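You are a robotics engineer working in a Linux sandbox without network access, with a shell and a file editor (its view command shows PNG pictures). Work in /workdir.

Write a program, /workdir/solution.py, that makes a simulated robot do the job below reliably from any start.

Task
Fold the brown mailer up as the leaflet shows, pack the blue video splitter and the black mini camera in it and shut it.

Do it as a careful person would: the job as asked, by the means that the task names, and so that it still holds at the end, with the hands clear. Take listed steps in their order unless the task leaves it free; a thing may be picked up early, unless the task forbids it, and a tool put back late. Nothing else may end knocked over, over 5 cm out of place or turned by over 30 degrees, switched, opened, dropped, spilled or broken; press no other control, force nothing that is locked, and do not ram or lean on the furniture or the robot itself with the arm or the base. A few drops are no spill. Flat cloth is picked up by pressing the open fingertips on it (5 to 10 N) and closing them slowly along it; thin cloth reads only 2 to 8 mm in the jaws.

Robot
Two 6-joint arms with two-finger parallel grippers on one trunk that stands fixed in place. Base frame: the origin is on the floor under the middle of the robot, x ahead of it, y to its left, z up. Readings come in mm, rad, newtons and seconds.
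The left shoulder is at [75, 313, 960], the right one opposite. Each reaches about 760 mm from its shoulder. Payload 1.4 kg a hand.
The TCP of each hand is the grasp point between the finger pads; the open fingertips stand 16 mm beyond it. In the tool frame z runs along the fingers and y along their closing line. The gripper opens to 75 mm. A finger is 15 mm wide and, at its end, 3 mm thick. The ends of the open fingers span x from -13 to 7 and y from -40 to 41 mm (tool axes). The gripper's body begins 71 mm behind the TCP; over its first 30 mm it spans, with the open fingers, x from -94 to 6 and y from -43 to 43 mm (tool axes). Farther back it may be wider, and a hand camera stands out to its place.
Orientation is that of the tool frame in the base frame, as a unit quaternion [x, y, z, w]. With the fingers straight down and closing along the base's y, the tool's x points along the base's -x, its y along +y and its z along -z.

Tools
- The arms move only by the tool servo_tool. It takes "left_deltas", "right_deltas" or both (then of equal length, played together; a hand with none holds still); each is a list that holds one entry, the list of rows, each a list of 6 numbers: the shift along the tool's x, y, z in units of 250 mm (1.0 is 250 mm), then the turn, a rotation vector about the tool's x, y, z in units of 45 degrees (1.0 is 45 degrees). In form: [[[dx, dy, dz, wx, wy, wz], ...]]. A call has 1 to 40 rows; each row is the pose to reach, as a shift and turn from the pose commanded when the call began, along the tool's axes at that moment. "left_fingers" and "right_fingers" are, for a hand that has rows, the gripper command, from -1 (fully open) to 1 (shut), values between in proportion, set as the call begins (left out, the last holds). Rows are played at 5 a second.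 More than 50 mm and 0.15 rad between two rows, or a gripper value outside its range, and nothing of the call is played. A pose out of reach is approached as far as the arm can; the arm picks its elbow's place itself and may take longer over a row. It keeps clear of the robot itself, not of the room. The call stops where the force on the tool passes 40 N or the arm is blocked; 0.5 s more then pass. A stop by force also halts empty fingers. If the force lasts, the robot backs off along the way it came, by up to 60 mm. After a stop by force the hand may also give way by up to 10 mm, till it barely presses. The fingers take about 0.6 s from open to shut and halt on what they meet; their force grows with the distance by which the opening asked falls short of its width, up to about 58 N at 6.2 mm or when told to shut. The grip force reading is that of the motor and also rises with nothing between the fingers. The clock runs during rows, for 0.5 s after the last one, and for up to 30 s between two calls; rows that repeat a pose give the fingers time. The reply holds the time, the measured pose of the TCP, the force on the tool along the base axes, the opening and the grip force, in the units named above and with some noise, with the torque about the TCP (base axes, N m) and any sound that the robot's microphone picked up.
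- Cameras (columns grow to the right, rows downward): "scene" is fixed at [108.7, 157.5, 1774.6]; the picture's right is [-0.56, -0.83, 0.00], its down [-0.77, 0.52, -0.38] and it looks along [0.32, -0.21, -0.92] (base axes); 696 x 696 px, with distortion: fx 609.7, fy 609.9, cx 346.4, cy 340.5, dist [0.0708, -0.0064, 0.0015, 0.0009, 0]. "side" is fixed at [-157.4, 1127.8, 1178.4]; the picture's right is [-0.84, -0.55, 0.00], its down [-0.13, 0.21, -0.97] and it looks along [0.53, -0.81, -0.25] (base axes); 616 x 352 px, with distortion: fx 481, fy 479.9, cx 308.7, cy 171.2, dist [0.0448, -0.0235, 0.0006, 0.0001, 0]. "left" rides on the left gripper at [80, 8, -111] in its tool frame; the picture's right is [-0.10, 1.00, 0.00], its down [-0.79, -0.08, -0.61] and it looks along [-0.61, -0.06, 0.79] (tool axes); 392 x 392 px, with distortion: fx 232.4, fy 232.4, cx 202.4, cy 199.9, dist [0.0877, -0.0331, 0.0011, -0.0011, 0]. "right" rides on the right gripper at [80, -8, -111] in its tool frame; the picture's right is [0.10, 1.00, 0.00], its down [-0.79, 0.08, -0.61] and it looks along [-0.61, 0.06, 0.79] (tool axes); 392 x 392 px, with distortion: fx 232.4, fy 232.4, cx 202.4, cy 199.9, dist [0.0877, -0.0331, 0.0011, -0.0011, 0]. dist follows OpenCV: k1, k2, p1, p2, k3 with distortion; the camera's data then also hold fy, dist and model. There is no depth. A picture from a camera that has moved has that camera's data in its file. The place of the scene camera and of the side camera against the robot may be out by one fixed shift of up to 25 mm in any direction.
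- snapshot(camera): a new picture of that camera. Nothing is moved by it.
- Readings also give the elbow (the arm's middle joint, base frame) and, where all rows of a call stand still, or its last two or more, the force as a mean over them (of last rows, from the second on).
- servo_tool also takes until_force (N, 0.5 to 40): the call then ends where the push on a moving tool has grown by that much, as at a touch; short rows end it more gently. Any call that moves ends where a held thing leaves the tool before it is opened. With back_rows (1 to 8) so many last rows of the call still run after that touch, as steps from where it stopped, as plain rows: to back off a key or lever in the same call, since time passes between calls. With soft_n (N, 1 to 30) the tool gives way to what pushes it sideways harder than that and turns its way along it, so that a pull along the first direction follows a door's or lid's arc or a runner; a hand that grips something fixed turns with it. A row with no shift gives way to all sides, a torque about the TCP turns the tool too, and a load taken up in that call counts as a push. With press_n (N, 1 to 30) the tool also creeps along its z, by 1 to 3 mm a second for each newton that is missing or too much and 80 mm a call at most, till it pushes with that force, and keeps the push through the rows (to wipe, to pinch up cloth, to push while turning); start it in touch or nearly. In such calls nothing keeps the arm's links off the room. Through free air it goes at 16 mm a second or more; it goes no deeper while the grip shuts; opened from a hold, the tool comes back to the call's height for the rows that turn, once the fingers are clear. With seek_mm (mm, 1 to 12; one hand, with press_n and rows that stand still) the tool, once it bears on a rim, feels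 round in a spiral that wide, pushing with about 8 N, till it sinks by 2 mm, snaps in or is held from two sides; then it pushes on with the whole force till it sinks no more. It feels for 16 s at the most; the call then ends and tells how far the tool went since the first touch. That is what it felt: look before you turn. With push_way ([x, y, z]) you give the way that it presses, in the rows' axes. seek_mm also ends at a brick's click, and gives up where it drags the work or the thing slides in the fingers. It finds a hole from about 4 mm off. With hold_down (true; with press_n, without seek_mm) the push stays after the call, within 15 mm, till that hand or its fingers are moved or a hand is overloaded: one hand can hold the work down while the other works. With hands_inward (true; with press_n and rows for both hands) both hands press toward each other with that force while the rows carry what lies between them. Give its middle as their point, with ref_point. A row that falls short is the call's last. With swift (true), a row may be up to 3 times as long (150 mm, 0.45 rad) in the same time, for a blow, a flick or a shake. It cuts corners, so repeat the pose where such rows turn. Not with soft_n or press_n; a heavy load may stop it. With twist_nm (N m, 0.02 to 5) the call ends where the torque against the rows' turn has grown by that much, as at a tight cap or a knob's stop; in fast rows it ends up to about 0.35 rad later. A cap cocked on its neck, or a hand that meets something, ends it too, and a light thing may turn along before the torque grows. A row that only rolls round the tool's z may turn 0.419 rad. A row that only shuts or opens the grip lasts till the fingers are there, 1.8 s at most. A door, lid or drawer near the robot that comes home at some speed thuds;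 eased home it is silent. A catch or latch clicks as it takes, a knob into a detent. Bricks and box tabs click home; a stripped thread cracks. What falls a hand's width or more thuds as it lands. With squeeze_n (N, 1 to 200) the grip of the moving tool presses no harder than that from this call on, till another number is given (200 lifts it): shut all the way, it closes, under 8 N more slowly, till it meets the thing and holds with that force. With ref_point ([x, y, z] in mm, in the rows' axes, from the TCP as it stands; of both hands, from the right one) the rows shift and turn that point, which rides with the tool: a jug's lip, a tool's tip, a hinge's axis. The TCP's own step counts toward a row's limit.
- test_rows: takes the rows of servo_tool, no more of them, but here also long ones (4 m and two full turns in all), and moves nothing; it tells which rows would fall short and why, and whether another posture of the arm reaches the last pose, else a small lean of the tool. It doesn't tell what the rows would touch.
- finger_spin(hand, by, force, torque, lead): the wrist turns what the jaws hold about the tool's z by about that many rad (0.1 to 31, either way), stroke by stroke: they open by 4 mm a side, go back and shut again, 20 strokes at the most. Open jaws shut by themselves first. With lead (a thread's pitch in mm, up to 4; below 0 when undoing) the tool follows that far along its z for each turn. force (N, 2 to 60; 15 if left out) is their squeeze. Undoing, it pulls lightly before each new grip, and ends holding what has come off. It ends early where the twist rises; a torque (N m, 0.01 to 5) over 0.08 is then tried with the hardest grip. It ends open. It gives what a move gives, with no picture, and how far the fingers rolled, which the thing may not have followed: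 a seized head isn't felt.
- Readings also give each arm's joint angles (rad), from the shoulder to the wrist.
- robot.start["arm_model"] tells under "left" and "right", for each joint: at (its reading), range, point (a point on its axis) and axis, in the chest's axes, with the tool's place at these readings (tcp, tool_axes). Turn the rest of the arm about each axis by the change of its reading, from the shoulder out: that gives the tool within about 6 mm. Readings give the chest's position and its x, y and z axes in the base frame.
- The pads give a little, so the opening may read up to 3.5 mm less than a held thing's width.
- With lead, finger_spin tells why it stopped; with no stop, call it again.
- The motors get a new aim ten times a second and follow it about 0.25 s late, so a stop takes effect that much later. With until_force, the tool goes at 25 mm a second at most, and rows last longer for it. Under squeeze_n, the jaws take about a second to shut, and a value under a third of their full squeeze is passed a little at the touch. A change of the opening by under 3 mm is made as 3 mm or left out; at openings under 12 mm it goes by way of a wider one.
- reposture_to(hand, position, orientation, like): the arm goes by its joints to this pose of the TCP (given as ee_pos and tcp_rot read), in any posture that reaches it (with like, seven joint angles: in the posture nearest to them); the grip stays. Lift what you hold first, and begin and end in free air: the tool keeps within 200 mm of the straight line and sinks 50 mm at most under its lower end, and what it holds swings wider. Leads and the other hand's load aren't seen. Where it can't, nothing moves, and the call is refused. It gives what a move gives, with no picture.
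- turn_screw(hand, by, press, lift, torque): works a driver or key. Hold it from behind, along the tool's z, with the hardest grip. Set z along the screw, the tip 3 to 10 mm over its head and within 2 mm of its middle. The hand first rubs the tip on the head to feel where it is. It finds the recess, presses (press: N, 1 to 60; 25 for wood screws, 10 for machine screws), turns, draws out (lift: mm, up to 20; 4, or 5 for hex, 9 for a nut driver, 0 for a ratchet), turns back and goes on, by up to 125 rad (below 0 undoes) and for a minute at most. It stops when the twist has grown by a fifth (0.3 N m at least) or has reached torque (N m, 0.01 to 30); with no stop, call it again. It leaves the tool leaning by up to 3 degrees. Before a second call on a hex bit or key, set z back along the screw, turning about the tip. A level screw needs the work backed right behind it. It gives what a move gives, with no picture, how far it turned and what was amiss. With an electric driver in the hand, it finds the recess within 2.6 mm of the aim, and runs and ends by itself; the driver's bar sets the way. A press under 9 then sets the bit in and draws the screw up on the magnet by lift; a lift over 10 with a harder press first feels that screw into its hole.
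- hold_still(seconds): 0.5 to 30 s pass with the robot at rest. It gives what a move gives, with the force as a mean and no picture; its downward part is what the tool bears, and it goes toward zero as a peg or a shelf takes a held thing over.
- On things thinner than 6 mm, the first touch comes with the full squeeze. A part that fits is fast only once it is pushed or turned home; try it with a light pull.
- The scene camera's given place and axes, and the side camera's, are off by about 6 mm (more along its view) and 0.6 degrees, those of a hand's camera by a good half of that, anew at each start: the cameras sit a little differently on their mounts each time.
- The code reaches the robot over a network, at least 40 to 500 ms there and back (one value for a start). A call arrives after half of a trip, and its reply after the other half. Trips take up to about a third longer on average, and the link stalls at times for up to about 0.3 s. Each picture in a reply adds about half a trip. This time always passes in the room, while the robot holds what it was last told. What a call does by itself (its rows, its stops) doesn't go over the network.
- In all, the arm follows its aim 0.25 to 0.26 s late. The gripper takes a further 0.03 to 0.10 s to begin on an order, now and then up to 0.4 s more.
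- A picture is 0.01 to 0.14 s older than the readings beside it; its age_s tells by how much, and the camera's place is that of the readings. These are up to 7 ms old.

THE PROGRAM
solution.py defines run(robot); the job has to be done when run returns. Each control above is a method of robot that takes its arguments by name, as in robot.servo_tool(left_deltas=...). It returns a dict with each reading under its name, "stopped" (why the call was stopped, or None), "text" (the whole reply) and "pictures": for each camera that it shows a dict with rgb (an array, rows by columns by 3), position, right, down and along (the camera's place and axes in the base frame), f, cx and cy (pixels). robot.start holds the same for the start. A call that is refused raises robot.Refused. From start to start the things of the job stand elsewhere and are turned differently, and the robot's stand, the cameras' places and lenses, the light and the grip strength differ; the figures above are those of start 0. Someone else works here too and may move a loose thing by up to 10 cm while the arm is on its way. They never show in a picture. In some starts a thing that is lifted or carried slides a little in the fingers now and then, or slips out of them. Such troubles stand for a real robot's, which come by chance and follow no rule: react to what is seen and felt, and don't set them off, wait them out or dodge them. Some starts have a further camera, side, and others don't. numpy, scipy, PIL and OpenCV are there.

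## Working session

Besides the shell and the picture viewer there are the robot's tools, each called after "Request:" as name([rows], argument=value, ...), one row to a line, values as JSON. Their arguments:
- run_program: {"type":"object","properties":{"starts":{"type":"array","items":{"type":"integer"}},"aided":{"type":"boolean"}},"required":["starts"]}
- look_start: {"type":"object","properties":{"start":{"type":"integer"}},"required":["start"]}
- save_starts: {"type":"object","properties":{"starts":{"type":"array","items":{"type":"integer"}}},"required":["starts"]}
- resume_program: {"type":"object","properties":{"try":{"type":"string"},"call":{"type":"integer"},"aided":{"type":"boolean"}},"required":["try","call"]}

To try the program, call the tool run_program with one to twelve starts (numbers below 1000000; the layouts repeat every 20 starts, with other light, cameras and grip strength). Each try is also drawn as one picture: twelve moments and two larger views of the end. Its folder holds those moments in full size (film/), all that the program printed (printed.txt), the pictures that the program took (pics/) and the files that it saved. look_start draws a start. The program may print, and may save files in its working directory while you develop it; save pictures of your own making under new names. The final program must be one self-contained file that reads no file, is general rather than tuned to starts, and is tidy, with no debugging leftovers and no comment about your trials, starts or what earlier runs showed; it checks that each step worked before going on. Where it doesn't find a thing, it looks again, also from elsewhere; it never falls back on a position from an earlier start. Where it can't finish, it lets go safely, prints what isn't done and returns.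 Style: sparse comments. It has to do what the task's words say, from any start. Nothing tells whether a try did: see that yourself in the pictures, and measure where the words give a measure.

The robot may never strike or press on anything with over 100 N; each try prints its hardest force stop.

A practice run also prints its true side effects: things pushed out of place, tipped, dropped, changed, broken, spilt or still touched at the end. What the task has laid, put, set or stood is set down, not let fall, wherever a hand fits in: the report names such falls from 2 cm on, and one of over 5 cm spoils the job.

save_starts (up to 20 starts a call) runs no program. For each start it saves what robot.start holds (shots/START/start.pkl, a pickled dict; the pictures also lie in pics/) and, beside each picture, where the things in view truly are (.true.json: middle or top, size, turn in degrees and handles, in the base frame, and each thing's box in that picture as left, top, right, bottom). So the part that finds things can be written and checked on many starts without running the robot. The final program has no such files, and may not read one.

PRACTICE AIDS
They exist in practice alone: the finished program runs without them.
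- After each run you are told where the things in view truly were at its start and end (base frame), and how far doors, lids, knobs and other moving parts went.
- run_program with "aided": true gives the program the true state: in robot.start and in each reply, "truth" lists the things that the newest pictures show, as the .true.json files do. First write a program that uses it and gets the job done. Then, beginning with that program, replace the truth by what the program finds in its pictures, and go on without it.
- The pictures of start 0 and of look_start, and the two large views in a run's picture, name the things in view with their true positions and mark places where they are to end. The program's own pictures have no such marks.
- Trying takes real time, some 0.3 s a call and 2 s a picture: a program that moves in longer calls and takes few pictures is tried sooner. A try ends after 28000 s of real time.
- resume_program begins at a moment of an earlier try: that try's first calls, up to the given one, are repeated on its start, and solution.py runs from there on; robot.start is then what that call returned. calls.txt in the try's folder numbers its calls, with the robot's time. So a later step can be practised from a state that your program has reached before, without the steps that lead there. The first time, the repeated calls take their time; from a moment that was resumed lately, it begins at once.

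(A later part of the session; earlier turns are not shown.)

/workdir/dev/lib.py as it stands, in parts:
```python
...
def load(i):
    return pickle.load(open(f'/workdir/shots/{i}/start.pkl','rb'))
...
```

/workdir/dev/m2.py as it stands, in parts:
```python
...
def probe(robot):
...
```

Request:
run_program(starts=[0,20,40,60], aided=true)

```text
start 0: the program ran to its end; ended at 173 s after 94 calls; force stops 4, the hardest at 42 N; side effects: none; picture: runs/010_start0/film.png
truly, at the start (base frame, mm): brown mailer middle [388.0, 78.0, 741.0], turned -107.0 degrees; blue video splitter middle [634.0, -148.0, 750.0], turned 117.0 degrees; brown mailer inside top [392.0, 77.0, 743.0], turned -107.0 degrees; black mini camera middle [640.0, 245.0, 751.0], turned -14.0 degrees; folded work shorts middle [408.0, 578.0, 764.0], turned -89.0 degrees; folded work shorts middle [402.0, 569.0, 748.0], turned -91.0 degrees; top tool cabinet drawer middle [551.0, -600.0, 872.0], slid to 0.0 (shut 0.0, open 375.0); second tool cabinet drawer middle [551.0, -600.0, 779.0], slid to 0.0 (shut 0.0, open 375.0); brown mailer left front ear middle [337.0, 230.0, 741.0], turned to -0.0 degrees (shut 90.0, open 0.0); brown mailer left inner wall middle [450.0, 286.0, 741.0], turned to 0.0 degrees (shut 90.0, open 0.0); brown mailer right inner wall middle [326.0, -129.0, 741.0], turned to 0.0 degrees (shut 90.0, open 0.0); brown mailer left wall top middle [439.0, 251.0, 741.0], turned to 0.0 degrees (shut 90.0, open 0.0); brown mailer left outer wall middle [428.0, 215.0, 741.0], turned to -0.0 degrees (shut 90.0, open 0.0); brown mailer right wall top middle [337.0, -94.0, 741.0], turned to 0.0 degrees (shut 90.0, open 0.0); third tool cabinet drawer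 middle [551.0, -600.0, 685.0], slid to 0.0 (shut 0.0, open 375.0)
truly, at the end (base frame, mm): brown mailer middle [391.0, 142.0, 742.0], turned -106.0 degrees; blue video splitter middle [634.0, -148.0, 750.0], turned 117.0 degrees; brown mailer inside top [395.0, 141.0, 743.0], turned -106.0 degrees; black mini camera middle [643.0, 253.0, 751.0], turned -16.0 degrees; brown mailer right back ear middle [443.0, -10.0, 742.0], turned to 0.0 degrees (shut 90.0, open 0.0); brown mailer right lid wing middle [535.0, -27.0, 742.0], turned to 0.0 degrees (shut 90.0, open 0.0); brown mailer right outer wall middle [352.0, 5.0, 742.0], turned to 0.0 degrees (shut 90.0, open 0.0); brown mailer right wall top middle [341.0, -31.0, 742.0], turned to -0.0 degrees (shut 90.0, open 0.0); brown mailer back wall middle [481.0, 116.0, 742.0], turned to -0.0 degrees (shut 90.0, open 0.0); brown mailer right inner wall middle [331.0, -66.0, 742.0], turned to 0.2 degrees (shut 90.0, open 0.0); brown mailer lid middle [568.0, 91.0, 742.0], turned to 0.0 degrees (shut 90.0, open 0.0); brown mailer left front ear middle [339.0, 293.0, 742.0], turned to 0.0 degrees (shut 90.0, open 0.0); brown mailer right front ear middle [267.0, 41.0, 742.0], turned to 0.0 degrees (shut 90.0, open 0.0); brown mailer left outer wall middle [430.0, 279.0, 742.0], turned to -0.0 degrees (shut 90.0, open 0.0); brown mailer left wall top middle [441.0, 315.0, 742.0], turned to 0.0 degrees (shut 90.0, open 0.0); brown mailer left inner wall middle [451.0, 350.0, 742.0], turned to 0.0 degrees (shut 90.0, open 0.0)
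truly, parts that move: top tool cabinet drawer slides from 0 (shut) to 375 (open) mm: 0 at the start, 0 to 0 on the way, 0 at the end; second tool cabinet drawer slides from 0 (shut) to 375 (open) mm: 0 at the start, 0 to 0 on the way, 0 at the end; brown mailer left front ear turns from 90 (shut) to 0 (open) degrees: -0 at the start, -0 to -0 on the way, 0 at the end; brown mailer left inner wall turns from 90 (shut) to 0 (open) degrees: 0 at the start, 0 to 0 on the way, 0 at the end; brown mailer right inner wall turns from 90 (shut) to 0 (open) degrees: 0 at the start, 0 to 0.2 on the way, 0.2 at the end; brown mailer left wall top turns from 90 (shut) to 0 (open) degrees: 0 at the start, 0 to 0 on the way, 0 at the end; brown mailer left outer wall turns from 90 (shut) to 0 (open) degrees: -0 at the start, -0 to -0 on the way, -0 at the end; brown mailer right wall top turns from 90 (shut) to 0 (open) degrees: 0 at the start, 0 to 0 on the way, -0 at the end

start 20: the program ran to its end; ended at 145 s after 72 calls; force stops 3, the hardest at 40 N; side effects: none; picture: runs/010_start20/film.png
truly, at the start (base frame, mm): brown mailer middle [388.0, 78.0, 741.0], turned -107.0 degrees; blue video splitter middle [634.0, -148.0, 750.0], turned 117.0 degrees; brown mailer inside top [392.0, 77.0, 743.0], turned -107.0 degrees; black mini camera middle [640.0, 245.0, 751.0], turned -14.0 degrees; brown mailer left front ear middle [337.0, 230.0, 741.0], turned to -0.0 degrees (shut 90.0, open 0.0); brown mailer front wall middle [299.0, 105.0, 741.0], turned to 0.0 degrees (shut 90.0, open 0.0); brown mailer left outer wall middle [428.0, 215.0, 741.0], turned to -0.0 degrees (shut 90.0, open 0.0); brown mailer left wall top middle [439.0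, 251.0, 741.0], turned to 0.0 degrees (shut 90.0, open 0.0); top tool cabinet drawer middle [551.0, -600.0, 872.0], slid to 0.0 (shut 0.0, open 375.0); brown mailer left inner wall middle [450.0, 286.0, 741.0], turned to 0.0 degrees (shut 90.0, open 0.0); brown mailer right front ear middle [263.0, -21.0, 741.0], turned to -0.0 degrees (shut 90.0, open 0.0); second tool cabinet drawer middle [551.0, -600.0, 779.0], slid to 0.0 (shut 0.0, open 375.0); brown mailer left back ear middle [513.0, 178.0, 741.0], turned to 0.0 degrees (shut 90.0, open 0.0); brown mailer back wall middle [477.0, 52.0, 741.0], turned to -0.0 degrees (shut 90.0, open 0.0); brown mailer right outer wall middle [347.0, -58.0, 741.0], turned to -0.0 degrees (shut 90.0, open 0.0); brown mailer right inner wall middle [326.0, -129.0, 741.0], turned to 0.0 degrees (shut 90.0, open 0.0)
truly, at the end (base frame, mm): brown mailer middle [391.0, 133.0, 742.0], turned -105.0 degrees; blue video splitter middle [634.0, -148.0, 750.0], turned 117.0 degrees; brown mailer inside top [395.0, 132.0, 743.0], turned -105.0 degrees; black mini camera middle [641.0, 247.0, 751.0], turned -16.0 degrees; brown mailer right back ear middle [445.0, -18.0, 742.0], turned to 0.0 degrees (shut 90.0, open 0.0); brown mailer right lid wing middle [537.0, -34.0, 742.0], turned to 0.0 degrees (shut 90.0, open 0.0); brown mailer right outer wall middle [353.0, -5.0, 742.0], turned to -0.0 degrees (shut 90.0, open 0.0); brown mailer right wall top middle [344.0, -41.0, 742.0], turned to -0.0 degrees (shut 90.0, open 0.0); brown mailer back wall middle [481.0, 108.0, 742.0], turned to -0.0 degrees (shut 90.0, open 0.0); brown mailer right inner wall middle [334.0, -76.0, 742.0], turned to 0.2 degrees (shut 90.0, open 0.0);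 brown mailer lid middle [569.0, 84.0, 742.0], turned to 0.0 degrees (shut 90.0, open 0.0); brown mailer front wall middle [301.0, 157.0, 742.0], turned to 0.0 degrees (shut 90.0, open 0.0); brown mailer left outer wall middle [429.0, 270.0, 742.0], turned to -0.0 degrees (shut 90.0, open 0.0); brown mailer left back ear middle [514.0, 235.0, 742.0], turned to 0.0 degrees (shut 90.0, open 0.0); brown mailer right front ear middle [268.0, 30.0, 742.0], turned to 0.0 degrees (shut 90.0, open 0.0); brown mailer left front ear middle [337.0, 284.0, 742.0], turned to 0.0 degrees (shut 90.0, open 0.0)
truly, parts that move: brown mailer left front ear turns from 90 (shut) to 0 (open) degrees: -0 at the start, -0 to -0 on the way, 0 at the end; brown mailer front wall turns from 90 (shut) to 0 (open) degrees: 0 at the start, 0 to 0 on the way, 0 at the end; brown mailer left outer wall turns from 90 (shut) to 0 (open) degrees: -0 at the start, -0 to -0 on the way, -0 at the end; brown mailer left wall top turns from 90 (shut) to 0 (open) degrees: 0 at the start, 0 to 0 on the way, 0 at the end; top tool cabinet drawer slides from 0 (shut) to 375 (open) mm: 0 at the start, 0 to 0 on the way, 0 at the end; brown mailer left inner wall turns from 90 (shut) to 0 (open) degrees: 0 at the start, 0 to 0 on the way, 0 at the end; brown mailer right front ear turns from 90 (shut) to 0 (open) degrees: -0 at the start, -0 to -0 on the way, 0 at the end; second tool cabinet drawer slides from 0 (shut) to 375 (open) mm: 0 at the start, 0 to 0 on the way, 0 at the end

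start 40: the program ran to its end; ended at 100 s after 69 calls; force stops 0; side effects: post box is still touched; picture: runs/010_start40/film.png
truly, at the start (base frame, mm): brown mailer middle [388.0, 78.0, 741.0], turned -107.0 degrees; blue video splitter middle [634.0, -148.0, 750.0], turned 117.0 degrees; brown mailer inside top [392.0, 77.0, 743.0], turned -107.0 degrees; black mini camera middle [640.0, 245.0, 751.0], turned -14.0 degrees; folded work shorts middle [408.0, 578.0, 764.0], turned -89.0 degrees; folded work shorts middle [402.0, 569.0, 748.0], turned -91.0 degrees; top tool cabinet drawer middle [551.0, -600.0, 872.0], slid to 0.0 (shut 0.0, open 375.0); second tool cabinet drawer middle [551.0, -600.0, 779.0], slid to 0.0 (shut 0.0, open 375.0); brown mailer left inner wall middle [450.0, 286.0, 741.0], turned to 0.0 degrees (shut 90.0, open 0.0); brown mailer right inner wall middle [326.0, -129.0, 741.0], turned to 0.0 degrees (shut 90.0, open 0.0); brown mailer left front ear middle [337.0, 230.0, 741.0], turned to -0.0 degrees (shut 90.0, open 0.0); brown mailer left wall top middle [439.0, 251.0, 741.0], turned to 0.0 degrees (shut 90.0, open 0.0); third tool cabinet drawer middle [551.0, -600.0, 685.0], slid to 0.0 (shut 0.0, open 375.0); brown mailer right wall top middle [337.0, -94.0, 741.0], turned to 0.0 degrees (shut 90.0, open 0.0); brown mailer left outer wall middle [428.0, 215.0, 741.0], turned to -0.0 degrees (shut 90.0, open 0.0); brown mailer right outer wall middle [347.0, -58.0, 741.0], turned to -0.0 degrees (shut 90.0, open 0.0)
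truly, at the end (base frame, mm): brown mailer middle [398.0, 79.0, 741.0], turned -111.0 degrees; blue video splitter middle [633.0, -157.0, 750.0], turned 119.0 degrees; brown mailer inside top [401.0, 78.0, 743.0], turned -111.0 degrees; black mini camera middle [640.0, 245.0, 751.0], turned -14.0 degrees; brown mailer right outer wall middle [347.0, -54.0, 742.0], turned to 0.0 degrees (shut 90.0, open 0.0); brown mailer right back ear middle [436.0, -76.0, 742.0], turned to 0.1 degrees (shut 90.0, open 0.0); brown mailer back wall middle [485.0, 46.0, 741.0], turned to 0.0 degrees (shut 90.0, open 0.0); brown mailer right wall top middle [333.0, -89.0, 742.0], turned to -0.0 degrees (shut 90.0, open 0.0); brown mailer right front ear middle [265.0, -11.0, 742.0], turned to 0.0 degrees (shut 90.0, open 0.0); brown mailer left outer wall middle [449.0, 212.0, 742.0], turned to 0.2 degrees (shut 90.0, open 0.0); brown mailer front wall middle [311.0, 112.0, 742.0], turned to 0.0 degrees (shut 90.0, open 0.0); brown mailer left back ear middle [530.0, 169.0, 742.0], turned to 0.0 degrees (shut 90.0, open 0.0); brown mailer right inner wall middle [320.0, -123.0, 742.0], turned to -0.0 degrees (shut 90.0, open 0.0); brown mailer left wall top middle [462.0, 247.0, 742.0], turned to -0.0 degrees (shut 90.0, open 0.0); brown mailer right lid wing middle [526.0, -102.0, 742.0], turned to 0.0 degrees (shut 90.0, open 0.0); brown mailer lid middle [570.0, 13.0, 742.0], turned to 0.0 degrees (shut 90.0, open 0.0)
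truly, parts that move: top tool cabinet drawer slides from 0 (shut) to 375 (open) mm: 0 at the start, 0 to 0 on the way, 0 at the end; second tool cabinet drawer slides from 0 (shut) to 375 (open) mm: 0 at the start, 0 to 0 on the way, 0 at the end; brown mailer left inner wall turns from 90 (shut) to 0 (open) degrees: 0 at the start, 0 to 0 on the way, -0 at the end; brown mailer right inner wall turns from 90 (shut) to 0 (open) degrees: 0 at the start, 0 to 0 on the way, -0 at the end; brown mailer left front ear turns from 90 (shut) to 0 (open) degrees: -0 at the start, -0 to 0.2 on the way, 0.2 at the end; brown mailer left wall top turns from 90 (shut) to 0 (open) degrees: 0 at the start, 0 to 0 on the way, -0 at the end; third tool cabinet drawer slides from 0 (shut) to 375 (open) mm: 0 at the start, 0 to 0 on the way, 0 at the end; brown mailer right wall top turns from 90 (shut) to 0 (open) degrees: 0 at the start, 0 to 0 on the way, -0 at the end

start 60: the program ran to its end; ended at 25 s after 201 calls; force stops 0; side effects: none; picture: runs/010_start60/film.png
truly, at the start (base frame, mm): brown mailer middle [388.0, 78.0, 741.0], turned -107.0 degrees; blue video splitter middle [634.0, -148.0, 750.0], turned 117.0 degrees; brown mailer inside top [392.0, 77.0, 743.0], turned -107.0 degrees; black mini camera middle [640.0, 245.0, 751.0], turned -14.0 degrees; brown mailer left front ear middle [337.0, 230.0, 741.0], turned to -0.0 degrees (shut 90.0, open 0.0); brown mailer left outer wall middle [428.0, 215.0, 741.0], turned to -0.0 degrees (shut 90.0, open 0.0); brown mailer front wall middle [299.0, 105.0, 741.0], turned to 0.0 degrees (shut 90.0, open 0.0); brown mailer left wall top middle [439.0, 251.0, 741.0], turned to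 0.0 degrees (shut 90.0, open 0.0); top tool cabinet drawer middle [551.0, -600.0, 872.0], slid to 0.0 (shut 0.0, open 375.0); brown mailer left inner wall middle [450.0, 286.0, 741.0], turned to 0.0 degrees (shut 90.0, open 0.0); brown mailer left back ear middle [513.0, 178.0, 741.0], turned to 0.0 degrees (shut 90.0, open 0.0); brown mailer back wall middle [477.0, 52.0, 741.0], turned to -0.0 degrees (shut 90.0, open 0.0); second tool cabinet drawer middle [551.0, -600.0, 779.0], slid to 0.0 (shut 0.0, open 375.0); brown mailer right front ear middle [263.0, -21.0, 741.0], turned to -0.0 degrees (shut 90.0, open 0.0); brown mailer right outer wall middle [347.0, -58.0, 741.0], turned to -0.0 degrees (shut 90.0, open 0.0); brown mailer left lid wing middle [600.0, 143.0, 741.0], turned to 0.0 degrees (shut 90.0, open 0.0)
truly, at the end (base frame, mm): brown mailer middle [388.0, 78.0, 741.0], turned -107.0 degrees; blue video splitter middle [634.0, -148.0, 750.0], turned 117.0 degrees; brown mailer inside top [392.0, 77.0, 743.0], turned -107.0 degrees; black mini camera middle [640.0, 245.0, 751.0], turned -14.0 degrees; brown mailer left front ear middle [337.0, 230.0, 741.0], turned to -0.0 degrees (shut 90.0, open 0.0); brown mailer left outer wall middle [428.0, 215.0, 741.0], turned to -0.0 degrees (shut 90.0, open 0.0); brown mailer front wall middle [299.0, 105.0, 741.0], turned to 0.0 degrees (shut 90.0, open 0.0); brown mailer left wall top middle [439.0, 251.0, 741.0], turned to 0.0 degrees (shut 90.0, open 0.0); top tool cabinet drawer middle [551.0, -600.0, 872.0], slid to 0.0 (shut 0.0, open 375.0); brown mailer left inner wall middle [450.0, 286.0, 741.0], turned to 0.0 degrees (shut 90.0, open 0.0); brown mailer left back ear middle [513.0, 178.0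, 741.0], turned to 0.0 degrees (shut 90.0, open 0.0); brown mailer back wall middle [477.0, 52.0, 741.0], turned to -0.0 degrees (shut 90.0, open 0.0); second tool cabinet drawer middle [551.0, -600.0, 779.0], slid to 0.0 (shut 0.0, open 375.0); brown mailer right front ear middle [263.0, -21.0, 741.0], turned to -0.0 degrees (shut 90.0, open 0.0); brown mailer right outer wall middle [347.0, -58.0, 741.0], turned to -0.0 degrees (shut 90.0, open 0.0); brown mailer left lid wing middle [600.0, 143.0, 741.0], turned to 0.0 degrees (shut 90.0, open 0.0)
truly, parts that move: brown mailer left front ear turns from 90 (shut) to 0 (open) degrees: -0 at the start, -0 to -0 on the way, -0 at the end; brown mailer left outer wall turns from 90 (shut) to 0 (open) degrees: -0 at the start, -0 to -0 on the way, -0 at the end; brown mailer front wall turns from 90 (shut) to 0 (open) degrees: 0 at the start, 0 to 0 on the way, 0 at the end; brown mailer left wall top turns from 90 (shut) to 0 (open) degrees: 0 at the start, 0 to 0 on the way, 0 at the end; top tool cabinet drawer slides from 0 (shut) to 375 (open) mm: 0 at the start, 0 to 0 on the way, 0 at the end; brown mailer left inner wall turns from 90 (shut) to 0 (open) degrees: 0 at the start, 0 to 0 on the way, 0 at the end; brown mailer left back ear turns from 90 (shut) to 0 (open) degrees: 0 at the start, 0 to 0 on the way, 0 at the end; brown mailer back wall turns from 90 (shut) to 0 (open) degrees: -0 at the start, -0 to -0 on the way, -0 at the end
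```

```bash
cd /workdir/runs; for s in 0 20 40; do cat 010_start$s/trials.txt; grep TEXT 010_start$s/log.txt | sort | uniq -c | head -5; done; python3 -c "
import pickle
o=pickle.load(open('010_start60/probe.pkl','rb')); print(len(o))
for r,t in o[:3]: print(t[:700]); print('--')"
```

```text
r right back ear w 0 outer N 7 st 8 lean 5 | z0 160.0 gap 162 slide -26.7,-2.8 load -76.8,5.9 F -1,1,0 | 18.7/0.0/-55 20.9/0.0/-56 23.5/0.0/-56 27.0/0.0/-57 30.9/0.0/-57
r right back ear w 0 outer N 4 st 8 lean 5 | z0 0.7 gap -2 slide -31.2,1.8 load -70.3,5.6 F -1,1,0 | 16.3/-0.0/-43 18.7/-0.0/-46 21.0/-0.0/-46 22.7/-0.0/-45 27.8/-0.0/-45
r right back ear w 0 outer N 4 st 8 lean 5 | z0 -1.5 gap -3 slide -26.3,1.3 load -62.2,3.3 F 2,2,1 | 28.4/-0.0/-45
r right back ear w 0 outer N 7 st 8 lean 5 | z0 -1.5 gap -3 slide -29.4,0.9 load -90.2,12.2 F 5,-4,0 | 40.8/0.0/-69
r right back ear w 0 outer N 10 st 8 lean 5 | z0 -1.7 gap -2 slide -16.6,0.4 load -95.5,18.7 F 4,-5,1 | 52.8/0.0/-90
r right back ear w 0 outer N 4 st 8 lean 12 | z0 -2.4 gap -1 slide -19.2,0.4 load -54.1,1.5 F 3,-2,1 | 27.0/0.0/-45
r right back ear w 0 outer N 7 st 8 lean 12 | z0 -2.5 gap -4 slide -29.0,1.8 load -85.6,12.9 F 3,-3,0 | 43.7/0.0/-66
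r right back ear w 0 outer N 4 st 8 lean 20 | z0 -3.3 gap -4 slide -27.8,0.2 load -61.7,3.5 F 2,-2,2 | 30.0/0.0/-43
r right back ear w 0 outer N 7 st 8 lean 20 | z0 -3.2 gap -4 slide -23.5,2.8 load -55.8,10.3 F 2,-2,2 | 36.4/0.0/-44
r right back ear w 0 outer N 7 st 8 lean -3 | z0 -0.2 gap 11 slide 3.1,0.3 load -36.9,2.5 F 4,-4,2 | 24.6/0.0/-51
r right back ear w 0 outer N 7 st 2 lean 5 | z0 -0.9 gap 14 slide -3.2,0.1 load -45.8,9.4 F 4,-2,1 | 28.6/0.0/-52
r right back ear w 0 outer N 7 st 20 lean 5 | z0 -1.3 gap 13 slide 3.0,0.6 load -40.7,6.7 F 4,-3,2 | 28.4/0.0/-52
r right back ear w 0 outer N 7 st 8 lean 5 | z0 -1.1 gap 13 slide -6.3,0.3 load -50.2,6.6 F 0,-1,1 | 28.4/0.0/-50
r right back ear w 0 outer N 7 st 8 lean 5 | z0 -1.3 gap 13 slide 3.7,0.6 load -40.3,9.7 F 3,-2,1 | 32.4/0.0/-57
      1    TEXT ['stopped in row 17 (right hand): the force on the tool passed its limit at 42 N (the readings are from after the stop); the commanded pose is now the m']
      2    TEXT ['stopped in row 4 (right hand): the force on the tool passed its limit at 40 N (the readings are from after the stop); the commanded pose is now the me']
      1    TEXT ['stopped in row 8 (right hand): the force on the tool passed its limit at 40 N (the readings are from after the stop); the commanded pose is now the me']
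r right back ear w 60 inner N 7 st 8 lean 10 | z0 140.4 gap 207 slide -23.7,-0.6 load -70.6,12.8 F 2,-2,-0 | 26.7/0.0/-53 28.5/0.0/-53 30.8/0.0/-52 30.9/0.0/-52 32.8/0.0/-52
r right back ear w 60 inner N 4 st 8 lean 10 | z0 2.0 gap 2 slide -25.6,3.7 load -58.9,6.0 F 3,-1,1 | 33.2/-0.0/-43
r right back ear w 60 inner N 7 st 8 lean 10 | z0 0.4 gap -0 slide -25.7,2.1 load -81.3,17.4 F 3,-3,1 | 46.8/0.0/-66
r right back ear w 60 inner N 10 st 8 lean 10 | z0 -0.8 gap 9 slide -13.0,1.2 load -80.1,22.2 F 3,-4,0 | 54.3/0.0/-79
r right back ear w 60 inner N 4 st 8 lean 20 | z0 -1.3 gap 9 slide -13.9,2.2 load -36.2,8.4 F 1,-1,1 | 29.1/0.0/-30
r right back ear w 60 inner N 7 st 8 lean 20 | z0 -1.5 gap 9 slide -13.3,2.5 load -53.2,16.5 F 1,-1,0 | 47.1/0.0/-51
r right back ear w 60 inner N 4 st 8 lean 30 | z0 -2.5 gap 11 slide -11.7,3.6 load -29.1,6.5 F 2,-3,1 | 23.6/0.0/-25
r right back ear w 60 inner N 7 st 8 lean 30 | z0 -2.4 gap 9 slide -11.6,3.0 load -43.4,16.0 F 1,-3,-0 | 45.4/0.0/-43
r right back ear w 60 inner N 7 st 8 lean 10 | z0 -0.2 gap 8 slide -16.3,1.8 load -63.0,14.1 F 1,-0,0 | 40.9/0.0/-54
r right back ear w 20 outer N 7 st 8 lean -8 | z0 0.4 gap 6 slide -21.8,-0.8 load -75.8,4.2 F 2,-2,2 | 29.3/-0.0/-59
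r right back ear w 20 outer N 4 st 8 lean -8 | z0 0.6 gap 14 slide -23.1,-1.0 load -55.5,2.4 F 4,-2,1 | 23.5/0.0/-35
      1    TEXT ['right hand out of reach, approached as far as the arm can: row 2 (row 2: the arm would meet the other arm; short by 4.0 mm and 0.035 rad)']
      1    TEXT ['right hand out of reach, approached as far as the arm can: row 3 (row 3: the arm would meet the other arm; short by 20.0 mm and 0.105 rad)']
      1    TEXT ['stopped in row 21 (right hand): the force on the tool passed its limit at 40 N (the readings are from after the stop); the commanded pose is now the m']
      1    TEXT ['stopped in row 3 (right hand): the force on the tool passed its limit at 40 N (the readings are from after the stop); the commanded pose is now the me']
      1    TEXT ['stopped in row 8 (right hand): the force on the tool passed its limit at 40 N (the readings are from after the stop); the commanded pose is now the me']
l front wall w 0 outer N 8 st 8 lean 5 | z0 1.1 gap 11 slide -5.2,1.4 load -15.4,1.8 F -1,-10,2 | 15.5/-0.0/-48 36.3/0.0/-83 38.8/0.0/-84 41.4/0.0/-83 45.0/0.0/-83
l front wall w 0 outer N 6 st 8 lean 5 | z0 1.3 gap 9 slide 7.0,-0.1 load -48.2,14.1 F 1,-1,1 | 33.1/0.0/-63
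l front wall w 0 outer N 10 st 8 lean 5 | z0 0.9 gap 11 slide 10.0,-0.1 load -78.8,28.8 F 0,-0,-1 | 55.8/0.0/-99
l front wall w 0 outer N 6 st 8 lean 15 | z0 1.6 gap 13 slide 11.0,0.5 load -38.4,19.6 F -0,-3,2 | 41.0/0.0/-59
l front wall w 0 outer N 10 st 8 lean 15 | z0 1.6 gap 11 slide 9.0,0.7 load -70.9,39.8 F -0,-0,-4 | 67.4/0.0/-96
l front wall w 60 inner N 8 st 8 lean 10 | z0 0.8 gap 10 slide 8.1,-0.5 load -60.5,26.5 F -1,-2,-1 | 39.7/0.0/-78 42.0/0.0/-80 46.7/0.0/-81 48.7/0.0/-81 52.6/0.0/-81
l front wall w 60 inner N 6 st 8 lean 10 | z0 0.9 gap 9 slide 7.5,-0.4 load -43.4,17.1 F -1,1,0 | 37.5/0.0/-61
l front wall w 60 inner N 10 st 8 lean 10 | z0 1.0 gap 11 slide -15.4,3.1 load -21.6,3.2 F -2,-14,5 | 63.9/0.0/-95
l front wall w 60 inner N 6 st 8 lean 20 | z0 1.5 gap 10 slide 8.2,-0.3 load -37.2,22.5 F 1,-2,-0 | 45.3/0.0/-58
l front wall w 60 inner N 10 st 8 lean 20 | z0 1.6 gap 12 slide 9.5,-0.1 load -67.2,43.8 F -0,-1,3 | 72.5/0.0/-89
201
left hand would fall short: row 22, 23, 24, 25, 26, 27, 28, 29, 30, 31, 32, 33, 34, 35, 36 (row 22: the arm would meet the other arm; short by 8.0 mm and 0.0 rad; another posture of the arm reaches the last pose)
--
left hand would fall short: row 1, 2, 22, 23, 24, 25, 26, 27, 28, 29, 30, 31, 32, 33, 34, 35, 36 (row 1: the arm would meet the robot's body; short by 14.0 mm and 0.035 rad; another posture of the arm reaches the last pose)
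--
left hand would fall short: row 21, 22, 23, 24, 25, 26, 27, 28, 29, 30, 31, 32, 33, 34, 35, 36 (row 21: the arm would meet the other arm; short by 9.0 mm and 0.0 rad; another posture of the arm reaches the last pose)
--
```

```bash
cd /workdir; ls; ls dev runs; cat dev/p0_head.py dev/p1_arm.py
```

```text
dev
pics
runs
shots
show.sh
solution.py
start0
v
dev:
a.py
base0.py
dbg.py
dry.py
e1.py
e2.py
e3.py
e4.py
e5.py
e6.py
e7.py
kin.py
lib.py
m1.py
m2.py
mont.py
p0_head.py
p1_arm.py
p3_job.py
x0.py

runs:
002_start0
003_start0
004_start0
004_start20
004_start40
004_start60
005_start0
005_start20
005_start40
005_start60
006_start0
006_start20
006_start40
007_start0
007_start20
007_start40
008_start0
008_start20
008_start40
008_start60
009_start0
009_start20
009_start3
010_start0
010_start20
010_start40
010_start60
import cv2
import numpy as np
from scipy.spatial.transform import Rotation as Rot

HANDS = ('left', 'right')
SIGN = {'left': 1, 'right': -1}
DOWN = np.diag([-1., 1, -1])
TIP = np.array([0., 0, 16])


class Failed(Exception):
    pass


def vec(*a):
    return np.array(a, float)


def ex(w):
    return Rot.from_rotvec(w).as_matrix()


def rv(R):
    return Rot.from_matrix(R).as_rotvec()


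def rx(a):
    c, s = np.cos(np.radians(a)), np.sin(np.radians(a))
    return np.array([[1, 0, 0], [0, c, -s], [0, s, c]])


def ry(a):
    c, s = np.cos(np.radians(a)), np.sin(np.radians(a))
    return np.array([[c, 0, s], [0, 1, 0], [-s, 0, c]])


def rz(a):
    c, s = np.cos(np.radians(a)), np.sin(np.radians(a))
    return np.array([[c, -s, 0], [s, c, 0], [0, 0, 1]])


# ---------------------------------------------------------------- arms

LOW = vec(-2.583, -1.536, 0.035, -1.536, 0.035, -2.059)
HIGH = vec(3.019, 2.059, 3.054, 1.536, 3.107, 2.059)
STIFF = vec(80, 80, 80, 10, 10, 10) * 1000           # N mm per rad
DEAD = np.radians([.25, .72, .48, .4, .3, .33])      # joint friction, as an angle
WRIST = vec(-44, 0, -166.3)


def fk(hand, q):
    """Fingertip, orientation, joint points and joint axes."""
    s, d = SIGN[hand], np.degrees(q)
    foot = vec(60, 300 * s, 960)
    R = rz(-s * d[0])
    across, shoulder = R[:, 1], foot + R @ (20, 0, 0)
    R = R @ ry(d[1])
    elbow = shoulder + R @ (0, 0, 264)
    R = R @ ry(d[2] - 90)
    knuckle = elbow + R @ (245, 0, 60)
    R = R @ ry(d[3] - 90)
    wrist, fifth = knuckle + R @ (0, 0, -74), s * R[:, 0]
    R = R @ rx(s * (d[4] - 90)) @ rz(s * d[5])
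    axes = np.array([(0, 0, -s), across, across, across, fifth, s * R[:, 2]])
    R = R @ DOWN
    return wrist + R @ (TIP - WRIST), R, np.array([foot, shoulder, elbow, knuckle, wrist, wrist]), axes


def ik(hand, tip, R):
    """Joint angles and how far they stay from their ends (rad)."""
    s = SIGN[hand]
    w = tip + R @ (WRIST - TIP) - (60, 300 * s, 960)
    azimuth = np.arctan2(w[1], w[0])
    M = rz(-np.degrees(azimuth)) @ R @ DOWN
    pitch, yaw, roll = np.arctan2(M[0, 2], M[2, 2]), -np.arcsin(np.clip(M[1, 2], -1, 1)), np.arctan2(M[1, 0], M[1, 1])
    x, z = np.hypot(w[0], w[1]) - 20 + 74 * np.sin(pitch), w[2] + 74 * np.cos(pitch)
    fore = np.hypot(245, 60)
    c = (x * x + z * z - 264 ** 2 - fore ** 2) / (2 * 264 * fore)
    bend = np.arccos(np.clip(c, -1, 1))
    q2 = np.arctan2(x, z) - np.arctan2(fore * np.sin(bend), 264 + fore * np.cos(bend))
    q3 = bend + np.arctan2(60, 245)
    q = vec(-s * azimuth, q2, q3, pitch + np.pi - q2 - q3, np.pi / 2 + s * yaw, s * roll)
    return q, min((q - LOW).min(), (HIGH - q).min(), (1 - c) * 5)


def jacobian(hand, q):
    tip, _, points, axes = fk(hand, q)
    return np.cross(axes, tip - points).T


class Arm:
    """One arm: turns wanted fingertip poses and pushes into commands for its soft joints."""

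    def __init__(self, hand, reply):
        self.hand = hand
        self.read(reply)
        self.sync()
        self.jaws = self.width

    def read(self, reply):
        self.R = Rot.from_quat(reply[self.hand + '_tcp_rot']).as_matrix()
        self.tip = np.array(reply[self.hand + '_ee_pos']) + self.R @ TIP
        self.q = ik(self.hand, self.tip, self.R)[0]
        self.force = np.array(reply[self.hand + '_ft_force'], float)
        self.width = reply[self.hand + '_gripper_width']

    def sync(self):
        self.sent = (self.tip, self.R)
        self.aim = (self.tip, self.R, np.zeros(3))
        self.q_aim, self.drag = self.q, np.zeros(6)

    def plan(self, way, step, turn):
        """Wanted (tip, R, push) for every row."""
        rows, (p0, R0, f0) = [], self.aim
        for p, R, f, *own in way:
            w = rv(R0.T @ R)
            n = max(np.linalg.norm(p - p0) / (own[0] if own else step), np.linalg.norm(w) / turn,
                    np.linalg.norm(f - f0) / 5, 1)
            n = int(np.ceil(n - 1e-3))
            rows += [(p0 + (p - p0) * k / n, R0 @ ex(w * k / n), f0 + (f - f0) * k / n) for k in range(1, n + 1)]
            p0, R0, f0 = p, R, f
        return rows

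    def command(self, row):
        q = ik(self.hand, row[0], row[1])[0]
        self.drag = np.clip(self.drag + (q - self.q_aim) / np.radians(.15), -1, 1)
        self.aim, self.q_aim = row, q
        q = q + DEAD * self.drag + jacobian(self.hand, q).T @ row[2] / STIFF
        return fk(self.hand, np.clip(q, LOW + .02, HIGH - .02))[:2]

    def delta(self, pose, since):
        (p, R), (p0, R0) = pose, since
        return np.r_[R0.T @ (p - R @ TIP - p0 + R0 @ TIP) / 250, rv(R0.T @ R) / (np.pi / 4)]


class Body:
    def __init__(self, robot):
        self.robot, self.reply = robot, robot.start
        self.arm = {h: Arm(h, robot.start) for h in HANDS}
        self.heard = ''

    def take(self, reply):
        self.reply = reply
        for arm in self.arm.values():
            arm.read(reply)

    def move(self, ways, jaws=None, step=42, turn=.12, rest=0, **options):
        """Plays ways of (tip, R, push) for one hand or both; False if cut short."""
        ways = dict(ways)
        for h, width in (jaws or {}).items():
            ways.setdefault(h, [self.arm[h].aim])
            self.arm[h].jaws = width
        rows = {h: self.arm[h].plan(way, step, turn) for h, way in ways.items()}
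        count = max(map(len, rows.values())) + rest
        poses = {h: [self.arm[h].command(r[min(k, len(r) - 1)]) for k in range(count)] for h, r in rows.items()}
        played, last = [], {h: self.arm[h].sent for h in poses}
        for k in range(count):
            now = {h: poses[h][k] for h in poses}
            d = np.array([self.arm[h].delta(now[h], last[h]) for h in now])
            n = int(max(np.linalg.norm(d[:, :3], axis=1).max() / .19, np.linalg.norm(d[:, 3:], axis=1).max() / .18)) + 1
            played += [{h: (last[h][0] + (now[h][0] - last[h][0]) * j / n,
                            last[h][1] @ ex(rv(last[h][1].T @ now[h][1]) * j / n)) for h in now} for j in range(1, n + 1)]
            last = now
        for k in range(0, len(played), 40):
            part, args = played[k:k + 40], dict(options)
            for h in poses:
                arm = self.arm[h]
                args[h + '_deltas'] = [[arm.delta(row[h], arm.sent).tolist() for row in part]]
                if jaws and h in jaws:
                    args[h + '_fingers'] = float(np.clip(1 - jaws[h] / 37.5, -1, 1))
                arm.sent = part[-1][h]
            self.take(self.robot.servo_tool(**args))
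            self.heard += self.reply['text']
            if self.reply['stopped'] or 'out of reach' in self.reply['text']:
                for h in poses:
                    self.arm[h].sync()
                return False
        return True

    def wait(self, seconds):
        self.take(self.robot.hold_still(seconds=seconds))

    def look(self, camera):
        return self.robot.snapshot(camera=camera)['pictures'][camera]
```

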